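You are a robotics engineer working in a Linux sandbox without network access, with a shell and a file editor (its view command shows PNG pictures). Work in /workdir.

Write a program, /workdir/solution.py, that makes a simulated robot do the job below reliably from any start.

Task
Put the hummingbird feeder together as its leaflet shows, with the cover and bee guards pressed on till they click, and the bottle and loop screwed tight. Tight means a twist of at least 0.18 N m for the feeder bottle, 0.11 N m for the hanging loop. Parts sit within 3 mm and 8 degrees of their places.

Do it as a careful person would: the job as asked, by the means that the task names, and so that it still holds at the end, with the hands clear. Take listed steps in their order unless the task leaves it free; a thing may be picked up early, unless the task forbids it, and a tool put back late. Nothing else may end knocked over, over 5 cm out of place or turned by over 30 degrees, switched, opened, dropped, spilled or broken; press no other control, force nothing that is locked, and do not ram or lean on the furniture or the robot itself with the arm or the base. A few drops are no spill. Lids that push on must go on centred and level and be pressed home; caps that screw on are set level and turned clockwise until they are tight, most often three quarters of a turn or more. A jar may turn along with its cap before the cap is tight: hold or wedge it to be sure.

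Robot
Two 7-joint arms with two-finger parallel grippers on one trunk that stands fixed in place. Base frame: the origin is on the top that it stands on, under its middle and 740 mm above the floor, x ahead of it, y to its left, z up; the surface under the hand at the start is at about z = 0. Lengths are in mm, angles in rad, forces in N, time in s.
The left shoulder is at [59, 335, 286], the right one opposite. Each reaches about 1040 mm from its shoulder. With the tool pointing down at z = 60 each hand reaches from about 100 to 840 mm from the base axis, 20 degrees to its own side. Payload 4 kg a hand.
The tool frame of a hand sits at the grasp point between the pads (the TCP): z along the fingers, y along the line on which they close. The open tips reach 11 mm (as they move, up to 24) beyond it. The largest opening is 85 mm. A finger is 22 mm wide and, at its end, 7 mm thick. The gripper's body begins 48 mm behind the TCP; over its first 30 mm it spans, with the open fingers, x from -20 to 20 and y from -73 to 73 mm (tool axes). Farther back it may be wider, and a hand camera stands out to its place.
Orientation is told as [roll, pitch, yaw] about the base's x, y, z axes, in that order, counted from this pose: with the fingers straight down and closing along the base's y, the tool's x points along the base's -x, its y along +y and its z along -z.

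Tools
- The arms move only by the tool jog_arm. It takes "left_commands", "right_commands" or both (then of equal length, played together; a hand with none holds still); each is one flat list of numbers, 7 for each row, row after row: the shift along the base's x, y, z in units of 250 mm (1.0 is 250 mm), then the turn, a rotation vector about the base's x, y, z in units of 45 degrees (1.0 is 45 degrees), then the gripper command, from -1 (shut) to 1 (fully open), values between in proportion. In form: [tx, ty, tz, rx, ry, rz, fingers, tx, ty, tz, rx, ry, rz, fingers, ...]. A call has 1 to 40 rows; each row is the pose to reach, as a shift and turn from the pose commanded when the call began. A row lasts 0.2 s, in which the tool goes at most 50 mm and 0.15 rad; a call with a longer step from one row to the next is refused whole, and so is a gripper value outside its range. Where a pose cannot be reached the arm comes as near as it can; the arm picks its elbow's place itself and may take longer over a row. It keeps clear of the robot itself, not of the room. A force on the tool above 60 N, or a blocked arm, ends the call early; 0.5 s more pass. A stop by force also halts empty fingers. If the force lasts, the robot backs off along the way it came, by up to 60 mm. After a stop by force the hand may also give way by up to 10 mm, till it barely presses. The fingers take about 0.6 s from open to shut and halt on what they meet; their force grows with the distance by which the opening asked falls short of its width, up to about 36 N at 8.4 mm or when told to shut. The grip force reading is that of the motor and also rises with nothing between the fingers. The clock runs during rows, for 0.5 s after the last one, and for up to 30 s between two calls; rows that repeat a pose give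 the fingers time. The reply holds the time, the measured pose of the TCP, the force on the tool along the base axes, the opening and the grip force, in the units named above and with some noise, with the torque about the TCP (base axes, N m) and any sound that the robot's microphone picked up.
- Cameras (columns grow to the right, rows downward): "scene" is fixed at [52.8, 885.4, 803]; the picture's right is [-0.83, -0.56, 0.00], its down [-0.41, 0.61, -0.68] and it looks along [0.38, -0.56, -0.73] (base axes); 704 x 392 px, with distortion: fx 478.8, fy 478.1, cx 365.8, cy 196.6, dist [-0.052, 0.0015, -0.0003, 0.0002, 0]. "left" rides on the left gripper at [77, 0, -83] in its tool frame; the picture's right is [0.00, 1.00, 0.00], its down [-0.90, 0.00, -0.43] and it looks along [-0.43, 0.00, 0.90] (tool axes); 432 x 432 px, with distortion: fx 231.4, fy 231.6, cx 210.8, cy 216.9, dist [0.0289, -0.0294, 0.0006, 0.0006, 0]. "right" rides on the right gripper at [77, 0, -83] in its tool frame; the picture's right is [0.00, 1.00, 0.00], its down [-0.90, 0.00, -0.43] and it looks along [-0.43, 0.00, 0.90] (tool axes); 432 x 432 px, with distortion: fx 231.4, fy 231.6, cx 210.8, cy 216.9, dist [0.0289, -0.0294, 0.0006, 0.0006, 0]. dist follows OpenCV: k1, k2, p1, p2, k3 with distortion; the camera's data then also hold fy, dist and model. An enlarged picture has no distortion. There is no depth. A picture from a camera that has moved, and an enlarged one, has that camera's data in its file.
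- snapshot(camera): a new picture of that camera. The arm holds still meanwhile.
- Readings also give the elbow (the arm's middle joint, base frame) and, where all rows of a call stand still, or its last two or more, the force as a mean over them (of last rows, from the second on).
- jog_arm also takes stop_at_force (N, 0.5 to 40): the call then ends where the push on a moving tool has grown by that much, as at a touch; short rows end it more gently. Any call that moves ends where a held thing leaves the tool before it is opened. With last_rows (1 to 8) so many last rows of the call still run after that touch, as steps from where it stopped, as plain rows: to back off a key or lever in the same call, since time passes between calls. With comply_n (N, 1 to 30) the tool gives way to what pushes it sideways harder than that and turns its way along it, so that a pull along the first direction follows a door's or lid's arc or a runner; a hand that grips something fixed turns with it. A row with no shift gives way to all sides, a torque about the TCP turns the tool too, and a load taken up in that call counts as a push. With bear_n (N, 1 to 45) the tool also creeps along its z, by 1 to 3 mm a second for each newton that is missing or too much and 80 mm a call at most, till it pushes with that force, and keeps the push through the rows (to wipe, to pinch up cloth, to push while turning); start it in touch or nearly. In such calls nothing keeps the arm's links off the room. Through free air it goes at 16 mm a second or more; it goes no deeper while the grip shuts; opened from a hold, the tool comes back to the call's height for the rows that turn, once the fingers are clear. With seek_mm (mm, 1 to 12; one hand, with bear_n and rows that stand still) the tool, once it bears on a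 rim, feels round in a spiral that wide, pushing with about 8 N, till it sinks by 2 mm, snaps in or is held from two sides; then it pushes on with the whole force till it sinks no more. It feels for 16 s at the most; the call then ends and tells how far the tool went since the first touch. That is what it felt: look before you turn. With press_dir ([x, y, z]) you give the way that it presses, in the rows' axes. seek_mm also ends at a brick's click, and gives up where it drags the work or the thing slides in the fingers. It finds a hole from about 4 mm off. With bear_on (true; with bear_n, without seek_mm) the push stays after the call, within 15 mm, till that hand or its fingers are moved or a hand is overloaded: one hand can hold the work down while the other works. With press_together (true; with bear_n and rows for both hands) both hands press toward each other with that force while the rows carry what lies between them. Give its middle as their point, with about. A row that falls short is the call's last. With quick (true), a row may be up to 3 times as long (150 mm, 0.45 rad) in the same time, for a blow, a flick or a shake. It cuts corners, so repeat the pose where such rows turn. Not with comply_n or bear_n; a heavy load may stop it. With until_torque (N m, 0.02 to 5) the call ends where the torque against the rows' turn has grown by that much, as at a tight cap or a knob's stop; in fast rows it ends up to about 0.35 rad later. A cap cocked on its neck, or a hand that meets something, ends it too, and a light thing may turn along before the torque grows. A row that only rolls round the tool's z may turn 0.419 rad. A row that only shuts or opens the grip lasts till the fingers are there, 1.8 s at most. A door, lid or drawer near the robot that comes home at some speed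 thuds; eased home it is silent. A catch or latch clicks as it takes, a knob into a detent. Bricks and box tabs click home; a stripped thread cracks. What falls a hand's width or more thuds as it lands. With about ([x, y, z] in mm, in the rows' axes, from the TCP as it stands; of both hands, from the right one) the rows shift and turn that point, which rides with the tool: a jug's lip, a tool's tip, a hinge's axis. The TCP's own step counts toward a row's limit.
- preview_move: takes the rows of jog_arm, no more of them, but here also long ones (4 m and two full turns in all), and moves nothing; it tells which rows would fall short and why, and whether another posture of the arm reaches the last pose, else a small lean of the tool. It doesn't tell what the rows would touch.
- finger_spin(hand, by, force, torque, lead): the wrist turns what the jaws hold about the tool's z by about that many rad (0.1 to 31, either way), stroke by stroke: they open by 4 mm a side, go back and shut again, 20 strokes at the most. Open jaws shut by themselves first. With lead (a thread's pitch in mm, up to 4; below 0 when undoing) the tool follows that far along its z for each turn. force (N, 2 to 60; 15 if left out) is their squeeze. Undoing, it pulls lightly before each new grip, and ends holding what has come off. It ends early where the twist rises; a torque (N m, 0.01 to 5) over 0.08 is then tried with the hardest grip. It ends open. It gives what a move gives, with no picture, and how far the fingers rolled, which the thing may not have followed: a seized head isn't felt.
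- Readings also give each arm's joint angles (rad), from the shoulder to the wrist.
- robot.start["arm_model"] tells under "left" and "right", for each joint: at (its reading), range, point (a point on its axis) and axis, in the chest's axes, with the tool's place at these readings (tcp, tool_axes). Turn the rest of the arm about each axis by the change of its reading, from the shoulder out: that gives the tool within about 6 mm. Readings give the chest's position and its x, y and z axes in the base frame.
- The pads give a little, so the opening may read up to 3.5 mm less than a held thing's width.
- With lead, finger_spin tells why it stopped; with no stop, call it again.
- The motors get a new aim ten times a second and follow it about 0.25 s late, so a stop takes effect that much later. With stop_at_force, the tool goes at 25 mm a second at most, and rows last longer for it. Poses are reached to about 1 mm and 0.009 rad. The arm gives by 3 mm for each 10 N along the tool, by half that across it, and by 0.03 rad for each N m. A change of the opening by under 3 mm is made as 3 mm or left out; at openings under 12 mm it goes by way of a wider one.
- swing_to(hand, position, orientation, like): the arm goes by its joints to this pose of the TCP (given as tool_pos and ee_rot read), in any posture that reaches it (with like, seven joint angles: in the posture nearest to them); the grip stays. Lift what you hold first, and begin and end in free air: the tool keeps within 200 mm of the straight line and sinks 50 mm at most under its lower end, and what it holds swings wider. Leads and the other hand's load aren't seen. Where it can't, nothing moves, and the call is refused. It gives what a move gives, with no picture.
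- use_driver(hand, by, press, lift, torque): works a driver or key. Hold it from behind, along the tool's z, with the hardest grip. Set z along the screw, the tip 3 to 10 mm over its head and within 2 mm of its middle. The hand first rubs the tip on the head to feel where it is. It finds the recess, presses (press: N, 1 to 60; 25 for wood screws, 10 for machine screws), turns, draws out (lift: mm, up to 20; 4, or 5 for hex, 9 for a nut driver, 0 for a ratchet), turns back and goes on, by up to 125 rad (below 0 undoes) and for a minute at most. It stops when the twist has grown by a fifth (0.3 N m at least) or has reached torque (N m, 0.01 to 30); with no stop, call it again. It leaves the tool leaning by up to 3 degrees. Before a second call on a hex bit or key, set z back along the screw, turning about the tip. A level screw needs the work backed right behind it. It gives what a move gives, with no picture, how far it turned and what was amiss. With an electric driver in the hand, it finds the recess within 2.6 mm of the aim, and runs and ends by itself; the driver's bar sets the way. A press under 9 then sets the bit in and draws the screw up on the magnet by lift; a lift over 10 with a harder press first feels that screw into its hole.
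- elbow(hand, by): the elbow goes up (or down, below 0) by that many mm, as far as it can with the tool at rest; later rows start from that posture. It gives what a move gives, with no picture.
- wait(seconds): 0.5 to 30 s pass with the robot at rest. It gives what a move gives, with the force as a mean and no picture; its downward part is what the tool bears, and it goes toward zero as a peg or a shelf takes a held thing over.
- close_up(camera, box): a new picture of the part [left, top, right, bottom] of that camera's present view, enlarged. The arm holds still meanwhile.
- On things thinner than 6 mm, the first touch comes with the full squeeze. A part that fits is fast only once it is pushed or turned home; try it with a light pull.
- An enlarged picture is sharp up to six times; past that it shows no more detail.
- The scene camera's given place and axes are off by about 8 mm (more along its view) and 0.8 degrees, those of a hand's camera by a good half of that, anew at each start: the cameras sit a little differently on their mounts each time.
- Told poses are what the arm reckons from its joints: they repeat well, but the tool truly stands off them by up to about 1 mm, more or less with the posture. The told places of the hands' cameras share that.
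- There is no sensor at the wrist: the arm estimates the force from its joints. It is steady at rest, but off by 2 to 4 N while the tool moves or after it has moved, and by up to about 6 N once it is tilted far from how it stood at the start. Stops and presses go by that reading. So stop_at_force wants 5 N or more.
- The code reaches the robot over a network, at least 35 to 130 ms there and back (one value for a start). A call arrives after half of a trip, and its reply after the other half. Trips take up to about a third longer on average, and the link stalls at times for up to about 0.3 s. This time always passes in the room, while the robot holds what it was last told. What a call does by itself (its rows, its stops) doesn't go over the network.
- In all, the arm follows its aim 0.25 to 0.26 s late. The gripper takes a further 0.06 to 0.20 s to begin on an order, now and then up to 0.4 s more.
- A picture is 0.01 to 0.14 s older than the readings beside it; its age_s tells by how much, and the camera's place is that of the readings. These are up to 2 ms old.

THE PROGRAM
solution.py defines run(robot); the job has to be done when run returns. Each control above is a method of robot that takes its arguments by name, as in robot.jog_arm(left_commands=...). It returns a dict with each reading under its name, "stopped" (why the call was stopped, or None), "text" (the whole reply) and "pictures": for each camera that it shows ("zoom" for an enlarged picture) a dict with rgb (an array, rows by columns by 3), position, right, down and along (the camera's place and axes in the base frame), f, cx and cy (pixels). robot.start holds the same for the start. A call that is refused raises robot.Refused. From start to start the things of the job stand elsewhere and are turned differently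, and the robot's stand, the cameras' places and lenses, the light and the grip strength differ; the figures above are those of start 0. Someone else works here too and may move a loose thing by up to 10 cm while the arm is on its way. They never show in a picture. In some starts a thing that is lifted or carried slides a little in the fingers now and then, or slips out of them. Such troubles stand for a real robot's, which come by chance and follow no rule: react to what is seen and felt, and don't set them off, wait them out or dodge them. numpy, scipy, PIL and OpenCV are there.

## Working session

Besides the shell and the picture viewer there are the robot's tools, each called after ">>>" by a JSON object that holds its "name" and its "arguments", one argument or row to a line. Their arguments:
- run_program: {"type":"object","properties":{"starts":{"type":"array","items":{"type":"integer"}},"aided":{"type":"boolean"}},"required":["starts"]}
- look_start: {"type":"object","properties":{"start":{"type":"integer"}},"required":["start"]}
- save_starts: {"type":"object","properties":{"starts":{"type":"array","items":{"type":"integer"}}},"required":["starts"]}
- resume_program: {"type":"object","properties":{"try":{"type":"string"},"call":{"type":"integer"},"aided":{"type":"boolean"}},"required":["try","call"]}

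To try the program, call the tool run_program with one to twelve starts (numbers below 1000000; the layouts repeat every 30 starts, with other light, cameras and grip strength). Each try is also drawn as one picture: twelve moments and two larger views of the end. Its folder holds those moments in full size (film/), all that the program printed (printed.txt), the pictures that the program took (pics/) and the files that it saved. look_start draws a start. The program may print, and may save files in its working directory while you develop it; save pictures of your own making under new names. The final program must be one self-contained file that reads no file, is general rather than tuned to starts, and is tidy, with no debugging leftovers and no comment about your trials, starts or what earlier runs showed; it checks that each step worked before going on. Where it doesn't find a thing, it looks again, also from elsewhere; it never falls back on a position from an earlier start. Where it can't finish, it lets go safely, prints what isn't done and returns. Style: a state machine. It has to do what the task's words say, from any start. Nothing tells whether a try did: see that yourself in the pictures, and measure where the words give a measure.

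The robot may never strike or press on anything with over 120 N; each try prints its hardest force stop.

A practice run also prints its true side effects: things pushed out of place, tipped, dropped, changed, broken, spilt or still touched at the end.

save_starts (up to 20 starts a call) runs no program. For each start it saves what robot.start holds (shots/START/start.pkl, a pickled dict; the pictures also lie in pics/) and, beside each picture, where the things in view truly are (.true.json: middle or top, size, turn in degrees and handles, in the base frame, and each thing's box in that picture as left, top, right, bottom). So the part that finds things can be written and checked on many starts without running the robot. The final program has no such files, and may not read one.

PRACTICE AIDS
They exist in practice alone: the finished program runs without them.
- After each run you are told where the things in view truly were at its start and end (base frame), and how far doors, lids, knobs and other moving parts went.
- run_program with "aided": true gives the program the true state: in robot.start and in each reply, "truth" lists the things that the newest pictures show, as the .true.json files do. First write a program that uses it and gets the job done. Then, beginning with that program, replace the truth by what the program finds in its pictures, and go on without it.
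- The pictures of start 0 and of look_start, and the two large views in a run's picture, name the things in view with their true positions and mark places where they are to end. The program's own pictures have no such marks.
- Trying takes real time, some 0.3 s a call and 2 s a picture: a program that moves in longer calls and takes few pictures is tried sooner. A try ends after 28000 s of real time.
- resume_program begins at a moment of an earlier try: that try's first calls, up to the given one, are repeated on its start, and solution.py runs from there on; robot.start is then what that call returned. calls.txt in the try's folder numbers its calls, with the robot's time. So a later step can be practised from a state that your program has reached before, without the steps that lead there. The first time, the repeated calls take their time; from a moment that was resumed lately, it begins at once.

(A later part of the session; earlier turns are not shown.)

```bash
cd /workdir; cat src/f_fit.py src/g_bench.py
```

```text
# --------------------------------------------------------------------------- fitting outlines to a picture

CUES = ("red", "yellow", "green", "blue", "white", "black", "hole")


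@dataclass
class Outline:
    """Points on the edges that a shape should show, their outward directions and the cue inside each."""
    points: np.ndarray
    normals: np.ndarray
    cues: np.ndarray

    def __len__(self):
        return len(self.cues)


@dataclass
class Fit:
    frame: Frame
    support: float      # the share of the outline that the picture bears out
    length: float       # how much of the outline that is, in mm
    doubt: np.ndarray   # standard errors of the shift and the turn


class Photo:
    """A view made ready for fitting."""

    def __init__(self, view, gains):
        self.view = view
        self.rgb = cv2.GaussianBlur(view.rgb.astype(np.float32) * gains, (0, 0), 0.8) + 4
        maps = tint_maps(self.rgb, 0.16)
        maps["white"] = np.log(self.rgb.min(2)) / 0.25
        maps["black"] = maps["hole"] = -np.log(self.rgb.max(2)) / 0.45
        self.cues = np.array([maps[name] for name in CUES], np.float32)
        self.hand = self.mask([view.tool.apply(points) for points in hand_pieces(view.gap)])

    def hull(self, points):
        pixels = np.clip(self.view.project(points), -4000, 4000)
        return pixels, cv2.convexHull(pixels.astype(np.float32), returnPoints=False, clockwise=False)[:, 0]

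    def mask(self, clouds):
        mask = np.zeros(self.rgb.shape[:2], np.uint8)
        for pixels, order in map(self.hull, clouds):
            cv2.fillConvexPoly(mask, np.round(pixels[order]).astype(np.int32), 1)
        return mask > 0

    def outline(self, shape, frame, hidden, spacing=3.5):
        """The visible edges of a shape, a list of convex pieces (cue, points) that is painted from far to near."""
        eye = frame.inverse().apply(self.view.camera.p)[2]
        depths = []
        for cue, points in shape:
            depths.append(depths[-1] if cue == "hole" else abs(points[:, 2].mean() - eye))
        shape = [shape[k] for k in np.argsort(np.negative(depths), kind="stable")]
        painted, found = np.full(hidden.shape, -1, np.int16), []
        for number, (cue, points) in enumerate(shape):
            pixels, order = self.hull(frame.apply(points))
            cv2.fillConvexPoly(painted, np.round(pixels[order] * 8).astype(np.int32), number, shift=3)
            if cue in CUES:
                order = np.r_[order, order[0]]
                sides = np.diff(pixels[order], axis=0)
                run = np.r_[0, np.cumsum(np.linalg.norm(sides, axis=1) + 1e-6)]
                at = np.interp(np.arange(spacing / 2, run[-1], spacing), run, np.arange(len(run)))
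                k = np.minimum(at.astype(int), len(sides) - 1)
                share = (at - k)[:, None]
                found.append(np.c_[points[order[k]] * (1 - share) + points[order[k + 1]] * share,
                                   sides[k, ::-1] * [1, -1] / np.diff(run)[k, None], np.full(len(k), number)])
        found = np.vstack(found)
        points, normals, numbers = found[:, :3], found[:, 3:5], found[:, 5].astype(int)
        pixels = self.view.project(frame.apply(points))
        keep = np.all((pixels > 5) & (pixels < np.subtract(hidden.shape[::-1], 6)), 1)
        points, normals, numbers, pixels = points[keep], normals[keep], numbers[keep], pixels[keep]
        inside, outside = (tuple(np.round(pixels + d * normals).astype(int).T[::-1]) for d in (-1.5, 3))
        cues = np.array([CUES.index(cue) if cue in CUES else -1 for cue, _ in shape] + [-2])
        keep = ((painted[inside] <= numbers) & (painted[outside] < numbers) & (cues[painted[outside]] != cues[numbers])
                & ~hidden[inside] & ~hidden[outside])
        return Outline(points[keep], normals[keep], cues[numbers[keep]])

    def cue_at(self, cues, pixels):
        cols, rows = (np.clip(np.round(pixels[..., k]).astype(int), 0, self.cues.shape[2 - k] - 1) for k in (0, 1))
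        return self.cues[cues[:, None], rows, cols]

    def edges(self, outline, pixels, reach):
        """How far out from each pixel its edge lies, and whether there is one."""
        steps = np.arange(-reach - 4, reach + 5)
        spots = pixels[:, None] + outline.normals[:, None] * steps[:, None]
        profile = self.cue_at(outline.cues, spots)
        drop = profile[:, 2:-6] + profile[:, 1:-7] - profile[:, 6:-2] - profile[:, 7:-1]
        best = (np.minimum(drop / 2, 1.5) * (1 - 0.3 * (steps[4:-4] / reach) ** 2)).argmax(1)
        colours = np.nan_to_num(np.sqrt(sample(self.rgb, spots)))
        slope = np.linalg.norm(colours[:, 2:] - colours[:, :-2], axis=2)
        row = np.arange(len(best))
        peak = best + 1 + slope[row[:, None], best[:, None] + np.arange(1, 6)].argmax(1)
        a, b, c = (slope[row, peak + k] for k in (-1, 0, 1))
        fine = np.clip((a - c) / (2 * np.minimum(a - 2 * b + c, -1e-6)), -0.5, 0.5)
        return steps[peak + 1] + fine, drop[row, best] > 0.7

    def search(self, shape, frames, reach, hidden):
        """The frame, and its level shift within reach, whose outline matches best."""
        best = (-math.inf, frames[0])
        for frame in frames:
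            outline = self.outline(shape, frame, hidden, 5)
            if len(outline) < 8:
                continue
            points = frame.apply(outline.points)
            middle = points.mean(0)
            scale = self.view.scale(middle)
            step = max(2.0, 0.8 * scale, reach * scale / 14)
            grid = np.arange(-round(reach * scale / step), round(reach * scale / step) + 1) * step / scale
            shifts = np.array([(x, y, 0) for x in grid for y in grid if math.hypot(x, y) <= reach * 1.05])
            pixels = self.view.project(points[:, None] + shifts)
            band = outline.normals[:, None] * max(2.5, 0.8 * step)
            drop = self.cue_at(outline.cues, pixels - band) - self.cue_at(outline.cues, pixels + band)
            scores = np.clip(drop, -0.5, 1).mean(0)
            best = max(best, (scores.max(), frame.moved(shifts[scores.argmax()])), key=lambda hit: hit[0])
        return best[1]

    def fit(self, shape, frame, slack, hidden, reach=2.5, axes=np.eye(3), pivot=0.0):
        """Moves the frame till the outline lies on the edges.

        Slack holds the likely errors of the frame along and about the axes, at the height pivot of the shape.
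        """
        slack, start, change = np.array(slack, float), frame, np.zeros(6)
        centre = start.apply([0, 0, pivot])
        scale = self.view.scale(centre)

        def placed(x):
            turn = rotation(axes @ (x[3:] * slack[3:]))
            return Frame(centre + axes @ (x[:3] * slack[:3]) + turn @ (start.p - centre), turn @ start.R)

        for span in (reach, reach * 0.7, reach * 0.45, 0.7, 0.5):
            outline, span = self.outline(shape, frame, hidden), max(2, round(span * scale))
            if len(outline) < 8:
                return Fit(start, 0.0, 0.0, slack)
            pixels = self.view.project(frame.apply(outline.points))
            offset, there = self.edges(outline, pixels, span)
            moves = [self.view.project(placed(change + 0.01 * unit).apply(outline.points)) for unit in np.eye(6)]
            slopes = ((np.array(moves) - pixels) * outline.normals).sum(2).T / 0.01
            step, noise = np.zeros(6), max(0.7, 0.15 * scale)
            for width in np.geomspace(span, max(noise, span / 5), 5):
                weights = there / (1 + ((offset - slopes @ step) / width) ** 2) ** 2 / (4 * noise ** 2)
                stiffness = slopes.T @ (weights[:, None] * slopes) + np.eye(6)
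                step = np.linalg.solve(stiffness, slopes.T @ (weights * offset) - change)
            change += step
            frame = placed(change)
        agree = there & (np.abs(offset - slopes @ step) < max(1.3, 0.45 * scale))
        return Fit(frame, agree.mean(), agree.sum() * 3.5 / scale, slack * np.sqrt(np.diag(np.linalg.inv(stiffness))))


def mount_error(photos, shape, frame):
    """How the camera truly sits on the hand, from photos of one upright thing; and the miss that is left."""
    x = np.r_[np.zeros(6), frame.p[:2]]
    for reach in (12, 3, 0):
        error, sights = Frame(x[:3], rotation(x[3:6])), []
        for photo in photos:
            photo.view.camera, guess = photo.view.told @ error, upright([*x[6:], 0])
            if reach:
                guess = photo.search(shape, [guess], reach, photo.hand)
            fit = photo.fit(shape, guess, (3, 3, 0, 0, 0, 0), photo.hand, 1.5)
            if fit.support > 0.4:
                local = photo.view.camera.inverse().apply(fit.frame.apply([0, 0, 10]))
                sights.append((photo.view.told, local[:2] / local[2]))

        def misses(x):
            error = Frame(x[:3], rotation(x[3:6]))
            seen = [(told @ error).inverse().apply([*x[6:], 10]) for told, _ in sights]
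            return np.r_[np.ravel([p[:2] - p[2] * ray for p, (_, ray) in zip(seen, sights)]), x[:3] / 25, x[3:6] * 20]

        result = optimize.least_squares(misses, x, loss="soft_l1", f_scale=0.4, x_scale=[1, 1, 1, .005, .005, .005, 1, 1])
        x = result.x
    if len(sights) < 0.8 * len(photos):
        return None, math.inf
    return Frame(x[:3], rotation(x[3:6])), float(np.sqrt(np.mean(result.fun[:-6] ** 2)))


# --------------------------------------------------------------------------- what stands where

MAP_LOW, MAP_HIGH = (-60, -450), (800, 800)
ROBOT_COLUMNS = np.array([[60, 335, 48, 340], [60, -335, 48, 340], [0, 0, 70, 500]], float)


class Feeder:
    """The parts that are together so far, each with its place in the feeder's frame."""

    def __init__(self):
        self.frame, self.places = None, []

    @staticmethod
    def place(kind, port=0):
        return upright(UP * kind.seat + (PORT_CIRCLE * heading(port * PI / 2) if kind.count > 1 else 0))

    def count(self, kind):
        return sum(other is kind for other, _ in self.places)

    def parts(self):
        return [Part(kind, self.frame @ place) for kind, place in self.places]

    def shape(self):
        """The pieces that are fast on the cover show their edges; the loose ones only hide things."""
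        pieces = []
        for kind, place in self.places:
            if kind in (COVER, GUARD) or len(self.places) == 1:
                pieces += [(cue, place.apply(points)) for cue, points in kind.shape]
            elif kind is FLOWER:
                pieces.append((None, place.apply(lathe((16, 0), (16, 10)))))
            elif kind is not BASIN:
                pieces += [(None, place.apply(points) * [1.04, 1.04, 1]) for _, points in kind.shape]
        return pieces


class Bench:
    """The loose parts, the feeder, the other things and the bare table top."""

    def __init__(self):
        self.parts, self.feeder, self.site = [], Feeder(), None
        self.room, self.mistakes = ROBOT_COLUMNS, []
        self.margins = None

    def loose(self, kind):
        return [part for part in self.parts if part.kind is kind]

    def columns(self, without=None, feeder=True):
        parts = [part for part in self.parts if part is not without] + (self.feeder.parts() if feeder else [])
        return np.vstack([self.room] + [part.columns() for part in parts])

    def read(self, views, gains, clouds):
        """Makes the map anew from wide views and the points that they show in depth."""
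        together = self.feeder.parts()
        overview = Overview(views, gains, MAP_LOW, MAP_HIGH, ROBOT_COLUMNS[:1])
        tall = room_columns(clouds, together)
        self.parts = []
        for kind in KINDS:
            wanted = kind.count - self.feeder.count(kind)
            others = self.parts + together + [part for part in self.mistakes if part.kind is kind]
            hits = [part for _, part in overview.find(kind)] if wanted else []
            self.parts += [part for part in hits if plausible(part, others, tall)][:wanted]
        self.room = np.vstack([ROBOT_COLUMNS, room_columns(clouds, self.parts + together)])
        self.margins = overview.table_margins(self.parts + together)

    def spots(self, shoulder, radius, step):
        """Points with that much table round them, where the hand can work from straight above."""
        x, y = np.mgrid[MAP_LOW[0]:MAP_HIGH[0]:step, MAP_LOW[1]:MAP_HIGH[1]:step]
        points = np.c_[x.ravel(), y.ravel(), np.zeros(x.size)]
        cells = ((points[:, :2] - MAP_LOW) / CELL).astype(int)
        reach = np.hypot(*(points - shoulder)[:, :2].T)
        keep = (self.margins[cells[:, 1], cells[:, 0]] > radius) & (reach > 275) & (reach < 580) & (points[:, 0] > 170)
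        return points[keep], reach[keep]

    def free_spots(self, shoulder, part, radius):
        """Places (cost, point) to lay a part aside, clear of the other things and of the site."""
        points, reach = self.spots(shoulder, radius, 16)
        room = np.minimum(distances(points, self.columns(part)), np.hypot(*(points - self.site)[:, :2].T) - 90) - radius
        costs = (((reach - 380) / 200) ** 2 + np.maximum(0, 45 - room) / 15
                 + np.hypot(*(points - part.frame.p)[:, :2].T) / 400)
        order = [k for k in np.argsort(costs) if room[k] > 8]
        return [(costs[k], points[k]) for k in order[:150]]

    def site_cost(self, points, part):
        """What it costs to build at these points on account of a loose part: 1 or more to lay it aside."""
        gap = distances(points, part.columns())
        if part.kind is BASIN:
            return np.zeros(len(points))
        if part.kind in (COVER, PERCH):
            return np.where(gap < 66, math.inf, np.maximum(0, 80 - gap) / 30)
        return np.where(gap < (100 if part.kind in (BOTTLE, LOOP) else 86), {BOTTLE: 5, LOOP: 2}.get(part.kind, 1), 0)

    def choose_site(self, shoulder, other_shoulder):
        """Where to build: easy for both arms, with as few parts to lay aside as may be."""
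        points, reach = self.spots(shoulder, 62, 8)
        room = distances(points, self.room)
        across = np.hypot(*(points - other_shoulder)[:, :2].T)
        costs = (((reach - 410) / 130) ** 2 + (np.maximum(0, 620 - across) / 80) ** 2
                 + (np.maximum(0, across - 820) / 60) ** 2 + (np.maximum(0, 125 - room) / 25) ** 2
                 + sum(self.site_cost(points, part) for part in self.parts))
        costs[(reach < 320) | (room < 88)] = math.inf
        if not np.isfinite(costs).any():
            raise Lost("there is no room to build the feeder")
        self.site = points[costs.argmin()]

    def in_the_way(self):
        return [part for part in self.parts if self.site_cost(self.site[None], part)[0] >= 1]


def distances(points, columns):
    """For each point, how far the nearest column stands from it."""
    return np.array([(np.hypot(*(columns[:, :2] - point[:2]).T) - columns[:, 2]).min(initial=999) for point in points])


def plausible(part, others, tall):
    """Whether a likely part lies on the table in a place that nothing else takes."""
    own = part.columns()
    over = tall[tall[:, 3] > own[:, 3].max() + 30]
    if np.sum(distances(over, own) < 6) > 2 + part.kind.radius / 4:
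        return False
    return all((distances(own, other.columns()) - own[:, 2]).min() > -6 for other in others)
```

```bash
cd /workdir; cat src/h_hand.py src/i_eye.py; cat dev/load.py dev/ov.py dev/t6.py dev/tr.py dev/mk.sh
```

```text
# --------------------------------------------------------------------------- planning moves

YAWS = np.arange(24) * TAU / 24
LEANS = np.radians([0, 10, -10, 18, -18, 26, -26, 34, -34, 42, -42])
PAD = 11.0             # half the width of a finger
LEVEL_KINDS = (FLOWER, GUARD, MOAT)    # go on only with the fingers straight down


@dataclass
class Option:
    """One way to do a thing: the hand travels to near, and works at pose."""
    cost: float
    near: Frame
    pose: Frame
    detail: object = None


def alike(a, b, distance, angle):
    return norm(a.p - b.p) < distance and np.trace(a.R.T @ b.R) > 1 + 2 * math.cos(angle)


def headroom(pose, balls):
    """How far the bulky balls stay above the table."""
    return (pose.apply(balls[:, :3])[:, 2] - balls[:, 3] + 8 * (balls[:, 3] < 7)).min()


def grip_pose(point, width, yaw, lean, past):
    """The tool pose with the lower corner of the tips at the height of the point, and that far past it."""
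    pose, side = tool_pose([0, 0, 0], yaw, lean), math.copysign(1, lean)
    return pose.moved(point + side * past * heading(yaw) - pose.R @ [-side * PAD, 0, tip_reach(width)])


def can_stand(part, pose):
    """Whether a part gripped like this can be stood on the table."""
    standing = part.frame.inverse() @ pose
    return standing.R[2, 2] < 0.01 and headroom(standing, hand_balls(FULL_OPENING)) > 10


def standing_grasps(part):
    kind, frame = part.kind, part.frame
    first = {COVER: PI / 4, PERCH: 0.0, LOOP: PI / 2}.get(kind)
    yaws = YAWS if first is None else frame.yaw + first + np.arange(0, TAU - 0.1, kind.period)
    for yaw, lean in itertools.product(yaws, LEANS):
        sin, cos = abs(math.sin(lean)), math.cos(lean)
        tips_z = max(2.5, kind.tips_z - 10 * sin) if kind in LEVEL_KINDS else kind.tips_z
        past = min(PAD * cos, (3.2 if kind in (FLOWER, GUARD, PERCH) else 6.5) * cos / (sin + 1e-9))
        cost = 2 * sin + 2 * (lean != 0 and kind not in (BASIN, COVER, PERCH))
        for aside in (-53.5, 53.5) if kind is BASIN else (0,):
            point = frame.p + UP * tips_z + aside * heading(yaw + PI / 2)
            yield cost, grip_pose(point, kind.width, yaw, lean, past), kind.width


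def lying_grasps(part):
    """Grasps that lean toward the part's top let it be stood up; the others serve to lay it elsewhere."""
    for side, lean in itertools.product((1, -1), np.radians(np.arange(-40, 60, 7.5) + 2.5)):
        yaw = part.bearing + (side < 0) * PI
        if part.kind is BOTTLE:
            width, best = 56, 0.55
            pose = tool_pose(part.frame.apply([0, 0, 74]), yaw, side * lean)
        else:
            width, best = 28, 0.8
            sin, cos = abs(math.sin(lean)), math.cos(lean)
            point = part.frame.apply([0, 0, 27.9]) * [1, 1, 0] + 2 * UP
            pose = grip_pose(point, width, yaw, side * lean, 8 * (cos - sin) / (cos + sin))
        yield (2 * abs(lean - best) if can_stand(part, pose) else 4 + abs(lean)), pose, width


def grasps(part):
    """Options to take a part, each with the width that it should then have between the fingers."""
    back = 50 + max(part.kind.radius, 0 if part.stands else part.kind.height / 2 - 10)
    return [Option(cost, pose.back(back), pose, width)
            for cost, pose, width in (standing_grasps if part.stands else lying_grasps)(part)]


class Hand(Arm):
    """An arm that finds its way among the things on the bench, and the part that it holds."""

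    def __init__(self, link, side, bench):
        super().__init__(link, side)
        self.bench, self.held, self.hold = bench, None, ORIGIN

    @property
    def load(self):
        """Where the held part is."""
        return self.pose @ self.hold

    def ranked(self, options, gap, columns):
        """The options that are within reach and clear of the columns, the easiest first."""
        balls = hand_balls(gap)
        heap = [(option.cost, k, False) for k, option in enumerate(options)]
        heapq.heapify(heap)
        while heap:
            cost, k, judged = heapq.heappop(heap)
            option = options[k]
            if judged:
                yield option
                continue
            cost += max(self.strain(option.near), self.strain(option.pose))
            if cost < math.inf and headroom(option.pose, balls) > 8:
                room = clearance([option.pose] + line(option.pose, option.near, 20), balls, columns).min()
                if room > 1.5:
                    heapq.heappush(heap, (cost + (max(0, 14 - room) / 8) ** 2, k, True))

    def route(self, goal, gap, columns):
        """The lowest clear way to a pose: up, round the shoulder and down. None if there is none."""
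        balls, margin, floor = hand_balls(gap), 10, 65
        if self.held:
            own = self.held.balls()
            balls = np.vstack([balls, np.c_[self.hold.apply(own[:, :3]), own[:, 3]]])
            margin, floor = (24 if self.held.kind is BASIN else 10), 36
        start, end = self.polar_now(), self.polar(goal)
        lowest = max(start[2], end[2])
        for z, detour in itertools.product(np.arange(lowest, max(lowest, 430) + 1, 15), (None, 380)):
            corners = [np.r_[polar[:2], z, polar[3:]] for polar in (start, end)]
            if detour:
                corners[1:1] = [np.r_[detour, polar[1:]] for polar in corners]
            level = [self.from_polar(corners[0])] + self.arc(corners, 14)
            if (min(headroom(pose, balls) for pose in level) > floor and clearance(level, balls, columns).min() > margin
                    and max(map(self.strain, level[1::3] + level[-1:])) < math.inf):
                return self.arc([start, *corners, end])
        return None

    def reach(self, options, gap, clear_of=None, avoid=np.empty((0, 4))):
        """Travels to the easiest option and returns it. At the work itself, only clear_of counts."""
        columns, failed = np.vstack([self.bench.columns(self.held), avoid]), []
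        for option in self.ranked(options, gap, columns if clear_of is None else clear_of):
            if len(failed) == 12:
                break
            if any(alike(option.pose, pose, 30, 0.1) for pose in failed):
                continue
            path = self.route(option.near, gap, columns)
            if path and self.reaches(path + line(option.near, option.pose)):
                self.asked = 0 if self.held else gap
                why = self.follow(path)
                self.check_hold()
                if why:
                    raise Trouble(f"the {self.side} hand did not get through: {why}")
                self.raise_elbow()
                return option
            failed.append(option.pose)
        raise Trouble(f"the {self.side} hand finds no clear pose within reach")

    def travel(self, pose, gap=FULL_OPENING, **options):
        return self.reach([Option(0, pose, pose)], gap, **options)

    def check_hold(self):
        if self.held and self.gap < self.width - 3:
            part, self.held = self.held, None
            part.frame = upright(self.load.p * [1, 1, 0])
            raise Lost(f"the {part.kind.name} has slipped out of the fingers")

    def turn(self, angle, push):
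        """Turns clockwise about the tool's axis while it bears down."""
        count = math.ceil(angle / 0.3)
        turns = [angle * k / count for k in range(1, count + 1)] + [angle] * 2
        return self.follow([Frame(self.aim.p, turn_z(-a) @ self.aim.R) for a in turns], bear_n=push)


# --------------------------------------------------------------------------- looking

FAR_STATIONS = [(520 + 20 * (-1) ** k, math.radians(35 - 11 * k), 370, -0.5, 0) for k in range(10)]
NEAR_STATIONS = [(250 + 20 * (-1) ** k, math.radians(20 * k - 65), 330, -PI, 0) for k in range(8)]


def turned(frame, angle, pivot):
    """The frame turned about the vertical through the height pivot of its own axis."""
    centre = frame.apply([0, 0, pivot])
    return Frame(centre + turn_z(angle) @ (frame.p - centre), turn_z(angle) @ frame.R)


def find_upright(photo, shape, guess, hidden, reach, period=0.0, turn_known=False):
    """Fits an upright shape: its place first and then, unless it is round, its turn."""
    size = max(np.hypot(*points[:, :2].T).max() for _, points in shape)
    coarse = np.arange(0, period, 0.3) if period and size < 20 else [0.0]
    frame = photo.search(shape, [turned(guess, angle, 0) for angle in coarse], reach, hidden)
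    if period and size >= 20 and not turn_known:
        frame = photo.fit(shape, frame, (3, 3, 0, 0, 0, 0), hidden).frame
        marks = [(cue if 30 < norm(points[:, :2].mean(0)) < 60 else None, points) for cue, points in shape]
        frame = photo.search(marks, [turned(frame, angle, 0) for angle in np.arange(-period / 2, period / 2, 0.025)], 0, hidden)
    return photo.fit(shape, frame, (3, 3, 0, 0, 0, 0.1 if period else 0), hidden)


def find_part(photo, part, reach):
    kind = part.kind
    if part.stands:
        return find_upright(photo, kind.shape, part.frame, photo.hand, reach, kind.period)
    pivot = kind.height / 2
    frames = [turned(part.frame, angle, pivot) for angle in np.arange(-10, 11) * 1.4 / pivot]
    frame = photo.search(kind.shape, frames, reach, photo.hand)
    return photo.fit(kind.shape, frame, (3, 3, 0, 0, 0, 0.1), photo.hand, pivot=pivot)


class Eye:
    """The camera on the working hand."""

    def __init__(self, hand):
        self.hand, self.mount_error, self.gains = hand, ORIGIN, None
        self.lens = hand.link.robot.start["pictures"][hand.side]

    def photo(self, point, radius):
        """An enlarged picture of what lies within the radius of a point."""
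        local = (self.hand.pose @ CAMERA_MOUNT @ self.mount_error).inverse().apply(point)
        size, scale = len(self.lens["rgb"]), self.lens["f"] / local[2]
        half = min(size // 2 - 1, max(36, round(radius * scale)))
        centre = np.clip([self.lens["cx"], self.lens["cy"]] + scale * local[:2], half, size - half)
        picture = self.hand.picture([int(v) for v in (*(centre - half), *(centre + half))])
        return Photo(View(picture, self.mount_error, self.hand.gap), self.gains)

    def sweep(self, shift):
        """Wide pictures of the whole bench, from two arcs high above it."""
        hand, pictures = self.hand, []
        hand.asked = FULL_OPENING
        for station in FAR_STATIONS + NEAR_STATIONS:
            start, end = hand.polar_now(), np.add(station, [0, shift, 0, 0, 0])
            corners = [start, end]
            if not pictures:
                corners.insert(1, np.array([min(start[0], 540), start[1], 370, start[3], 0.0]))
                corners.insert(1, np.r_[start[:2], min(370, start[2] + 120), start[3:]])
            hand.follow(hand.arc(corners))
            hand.raise_elbow()
            pictures.append(hand.picture())
        self.gains = table_colour([View(picture, self.mount_error) for picture in pictures])
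        return pictures

    def study(self, pictures):
        """Hands the bench the views of a sweep, with the points that neighbours among them show in depth."""
        views = [View(picture, self.mount_error) for picture in pictures]
        clouds = [stereo_points(arc[k], [arc[k - 1], arc[k + 1]])
                  for arc in (views[:len(FAR_STATIONS)], views[len(FAR_STATIONS):]) for k in range(1, len(arc) - 1)]
        self.hand.bench.read(views, self.gains, clouds)

    def calibrate(self, guard):
        """Finds how the camera sits on the hand, from photos of a bee guard from many sides."""
        hand, photos = self.hand, []
        views = [((0, 0), 66), ((50, 30), 100), ((30, -40), 170)]
        for twist in np.linspace(-5.4, -0.8, 5):
            views.reverse()
            for aside, height in views:
                pose = tool_pose(guard.frame.p + UP * (height + 20), hand.polar(guard.frame)[1] + twist)
                pose = pose.moved(-pose.R @ [*aside, 0])
                try:
                    hand.travel(pose)
                except Trouble:
                    continue
                photos.append(self.photo(guard.middle, 28))
        error, miss = mount_error(photos, GUARD.shape, guard.frame) if len(photos) >= 10 else (None, math.inf)
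        if miss < 0.5:
            self.mount_error = error
        return miss < 0.5

    def locate(self, part):
        """Puts right the place of a loose part, from where the hand is."""
        photo = self.photo(part.middle, max(part.kind.radius, part.kind.height / 2) + 18)
        for reach in (8, 22):
            fit = find_part(photo, part, reach)
            if fit.support > 0.6:
                part.frame = fit.frame
                return
        self.hand.bench.mistakes.append(part)
        raise Lost(f"the {part.kind.name} is not where it was")
import pickle,glob,sys,time
sys.path.insert(0,'/workdir/dev')
from mo import mont
for f in sorted(glob.glob('/workdir/src/[a-y]_*.py')): exec(compile(open(f).read(),f,'exec'))
ID=Frame(np.zeros(3),np.eye(3))
NAMES={'feeder basin':BASIN,'feeder cover':COVER,'perch ring':PERCH,'feeder flower':FLOWER,'bee guard':GUARD,'feeder bottle':BOTTLE,'ant moat':MOAT,'hanging loop':LOOP}
def true_parts(T):
    parts=[]
    for t in T:
        if t['name'] in NAMES:
            c=t['centre'];k=NAMES[t['name']]; a=math.radians(t['yaw'])
            parts.append(Part(k,lying(k,c,a if k is BOTTLE else a-PI/2) if t['tilt'] else upright([c[0],c[1],0],a)))
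    return parts
exec(open('/workdir/dev/ov.py').read())
def overlay(ph,shape,fr,hidden=None,size=520,text=''):
    hidden=ph.hand if hidden is None else hidden
    s=size/ph.rgb.shape[0]; im=cv2.resize(ph.view.rgb[...,::-1],None,fx=s,fy=s,interpolation=cv2.INTER_CUBIC).copy()
    o=ph.outline(shape,fr,hidden)
    if len(o):
        px=ph.view.project(fr.apply(o.points)); sc=ph.view.scale(fr.apply(o.points).mean(0)); off,there=ph.edges(o,px,max(2,round(.5*sc))); ok=there&(np.abs(off)<max(1.3,.45*sc))
        for p,k in zip(px,ok): cv2.circle(im,tuple(np.round(((p+.5)*s-.5)*4).astype(int)),4,(0,255,0) if k else (255,0,255),-1,cv2.LINE_AA,2)
    cv2.putText(im,text,(3,14),0,0.45,(0,255,255),1); return im
exec(open('/workdir/dev/load.py').read())
ims=[]
for f in sorted(glob.glob('runs/008*/data.pkl'))[1:]:
    D=pickle.load(open(f,'rb')); g=table_colour([View(p,ID) for p in D['survey']])
    cal=[l for l in D['looks'] if l[0]=='cal']; E,miss=mount_error([Photo(View(l[2],ID),g) for l in cal],GUARD.shape,Frame(*cal[0][1]))
    for k in (BASIN,COVER,BOTTLE):
      for tag,fr,z,T in D['looks']:
        if tag==k.name:
          ph=Photo(View(z,E),g); r=find_part(ph,Part(k,Frame(*fr)),8); ims.append(overlay(ph,k.shape,r.frame,text='%.2f'%r.support))
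mont(ims,3,520)
import json,glob,collections,pickle
def truth(s):
    out=[]
    for c in ['scene','left','right']:
        for t in json.load(open(f'/workdir/shots/{s}/pics/000_{c}.true.json'))['things']:
            if not any(o['name']==t['name'] and o['centre']==t['centre'] for o in out): out.append(t)
    return out
if __name__=='__main__':
  for s in range(40):
    T=truth(s); d=pickle.load(open(f'/workdir/shots/{s}/start.pkl','rb'))
    c=collections.Counter(t['name'] for t in T)
    print(s,len(T),d['left_tool_pos'],d['right_tool_pos'],d['pictures']['scene']['position'],c['feeder flower'],c['bee guard'],[ (t['name'][-6:],[int(x) for x in t['centre'][:2]],int(t['yaw'])) for t in T if t['name'] in('feeder basin','feeder bottle','feeder leaflet')])
  S=collections.defaultdict(list)
  for s in range(40):
    for t in truth(s): S[t['name']].append(t)
  import numpy as np
  for n,l in S.items():
    C=np.array([t['centre'] for t in l])
    print(n,len(l),C.min(0),C.max(0),collections.Counter((tuple(t['size']),t['tilt']) for t in l))
#!/bin/bash
cd /workdir; cat src/a_head.py src/b_arm.py src/c_view.py src/d_parts.py src/f_fit.py dev/x_head.py $1 > solution.py
```

```bash
cd /workdir; cat dev/x_head.py; echo ------; cat dev/x14.py; echo -----; cat dev/x12.py | head -80
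```

```text
import pickle,time
ID=Frame(np.zeros(3),np.eye(3))
class X:
    def __init__(s,robot):
        s.robot=robot; s.L=Arm(robot,'left'); s.R=Arm(robot,'right'); s.pics=[]
        s.L.asked=85 if s.L.gap>80 else (0 if s.L.read('gripper_force')>15 else s.L.gap)
        s.last=robot.start.get('pictures',{}).get('left')
    def park(s):
        R=s.R; high=R.aim.moved(UP*(430-R.aim.p[2]))
        a=tool_pose([450,-350,430],-0.8); b=tool_pose([250,-650,430],-1.6)
        R.follow(line(R.aim,high)+line(high,a)+line(a,b)); s.L.reply=R.reply
    def to(s,goal,h=150):
        L=s.L; a,b=L.polar_now(),L.polar(goal); z=max(a[2],b[2],h); a1=a.copy();a1[2]=z;b1=b.copy();b1[2]=z
        w=L.follow(L.arc([a,a1,b1,b])); L.raise_elbow()
        if w or norm(L.pose.p-goal.p)>3: print('  to:',w,(L.pose.p-goal.p).round(1))
    def show(s,tag,full=False):
        L=s.L; r=L.reply
        print(tag,'p',L.read('tool_pos'),'F',L.read('force'),'M',L.read('moment'),'gap',L.gap,L.read('gripper_force'),heard(L))
        if full: print('   ',r['text'][:1500])
    def zoom(s,c,rad,tag=''):
        cam=s.L.pose@CAMERA_MOUNT; l=cam.inverse().apply(c); u=np.array([210.8,216.9])+231.4*l[:2]/l[2]
        h=min(215,max(36,231.4/l[2]*rad)); u=np.clip(u,h,432-h)
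        r=s.robot.close_up(camera='left',box=[int(x) for x in (*(u-h),*(u+h))]); s.pics.append((tag,r['pictures']['zoom'],r['truth'],s.L.gap)); s.T=r['truth']; return r['truth']
    def scene(s,c,rad):
        if not hasattr(s,'sc'): s.sc=s.robot.snapshot(camera='scene')['pictures']['scene']
        z=s.sc; l=np.c_[z['right'],z['down'],z['along']].T@(np.array(c,float)-z['position']); u=np.array([z['cx'],z['cy']])+z['f']*l[:2]/l[2]; h=z['f']/l[2]*rad
        r=s.robot.close_up(camera='scene',box=[int(max(0,u[0]-h*1.5)),int(max(0,u[1]-h)),int(min(704,u[0]+h*1.5)),int(min(392,u[1]+h))]); s.T=r['truth']; return r['truth']
    def find(s,name,near):
        t=min((t for t in s.T if t['name']==name),key=lambda t:norm(np.subtract(t['centre'][:2],near[:2])),default=None)
        return t
    def tell(s,name,near):
        t=s.find(name,near); print('  T',t and (t['name'],t['centre'],t['yaw'],t['tilt'],t.get('foot_top_z'))); return t
    def save(s): pickle.dump(s.pics,open('pics.pkl','wb'))

    def photo(s,c,rad,tag=''):
        s.zoom(np.array(c,float),rad,tag); v=View(s.pics[-1][1],E0,s.L.gap); s.ph=Photo(v,GAINS); s.bias=v.tool.p-s.L.aim.p; return s.ph
    def loc(s,name,fr,slack=(3,3,0,0,0,0),reach=6,spin=0,hide=(),axes=np.eye(3),pivot=0,shape=None):
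        ph=s.ph; hid=ph.hand|ph.mask([f.apply(p) for n,f in hide for c,p in SHAPES[n]]); sh=shape or SHAPES[name]
        if reach: fr=ph.search(sh,[Frame(fr.p,fr.R@turn_z(a)) for a in (np.arange(8)*spin/8 if spin else [0])],reach,hid)
        f=ph.fit(sh,fr,slack,hid,axes=axes,pivot=pivot); print('  V',name,f.frame.p.round(2),'axis',f.frame.R[:,2].round(3),'yaw %.1f sup %.2f len %d'%(math.degrees(f.frame.yaw),f.support,f.length),f.doubt[:3].round(2)); return f.frame
def heard(L): return [l[:40] for l in L.reply['text'].split('\n') if not l.startswith(('left','right','chest','t:'))]
E0=Frame(np.array([-6.245568991091272, 0.13060617570186187, 0.6282496571910124]),np.array([[0.999990505148054, -0.003890160120206233, 0.001963738266389704], [0.0038818978489611536, 0.9999836711471086, 0.004193841704393452], [-0.001980020916545324, -0.004186178853135164, 0.9999892776544054]]))
GAINS=np.float32([1.0497076511383057, 0.960493803024292, 0.9940476417541504])
------
def run(robot):
    x=X(robot); L=x.L; x.park(); np.set_printoptions(suppress=True,precision=2,linewidth=200)
    def go(g,step=45,rest=0,**o):
        L.reply=robot.jog_arm(**L.rows(line(L.aim,g,step)+[g]*rest,L.aim),**o); L.aim=g
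    def cmp(tag,g,n=0):
        a=L.pose; s=[]
        for i in range(n): L.reply=robot.wait(seconds=0.7); s.append(L.pose.p-g.p)
        print(tag,a.p-g.p,(rotation_vector(a.R@g.R.T)*1000).round(0),*s,L.read('joint angles'))
    for pol in ([330,0.1,150,-1,0],[480,-0.7,150,-4,0]):
        g=L.from_polar(pol); path=L.arc([L.polar_now(),np.array(pol)]); L.reply=robot.jog_arm(**L.rows(path,L.aim)); L.aim=g; cmp('to',g,4)
        g=g.moved(-UP*35); go(g,rest=1); cmp(' down',g,3); g=g.moved(-UP*25); go(g,step=3,stop_at_force=8); cmp(' slow',g,3)
        for k in range(6):
            g=g.moved(0.8*heading(k*1.05)+UP*3); go(g,rest=1); cmp('  hop',g); g=g.moved(-UP*3); go(g,step=1.5,stop_at_force=8); cmp('  dn ',g)
-----
def run(robot):
    x=X(robot); L=x.L; R=x.R; S=np.array([415,72,0.]); L.asked=0; d=math.radians; tot=7.495
    def T():
        x.scene(S+UP*110,140); b=x.find('feeder bottle',S); c=x.find('feeder cover',S); l=x.find('hanging loop',S); m=x.find('ant moat',S)
        return ('T',l['centre'],l['foot_top_z'][0],l['tilt'],'rel',wrap(l['yaw']-b['yaw'],360),'b',b['centre'][:2],b['tilt'],'cov',c['yaw'],'b-c',wrap(b['yaw']-c['yaw'],360))
    def stroke(n,step,N,rest=1,**o):
        nonlocal tot
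        a=L.aim; y=L.pose.yaw; path=[Frame(a.p,turn_z(-step*k)@a.R) for k in list(range(1,n+1))+[n]*rest]
        L.follow(path,**(dict(bear_n=N) if N else {}),**o); L.aim=L.pose
        tot+=(y-L.pose.yaw+.1)%TAU-.1
        print('%.3f'%tot,L.read('tool_pos'),L.read('force'),'M',L.read('moment')[2],heard(L),*T())
    def regrip(back):
        L.aim=L.pose; p=L.pose.p; L.shift([0,0,0.3*L.read('force')[2]]); x.show('unl'); L.fingers(36); x.show('open'); L.aim=L.pose
        n=round(back/(PI/8)); L.go(Frame(np.r_[p[:2],p[2]+1],L.aim.R)); a=L.aim; L.follow([Frame(a.p,turn_z(PI/8*k)@a.R) for k in list(range(1,n+1))+[n]]); x.show('back'); L.fingers(0); x.show('regrip'); print(*T())
    for j in range(2):
        regrip(TAU)
        for i in range(4): stroke(5,0.3,8)
    x.save()
```

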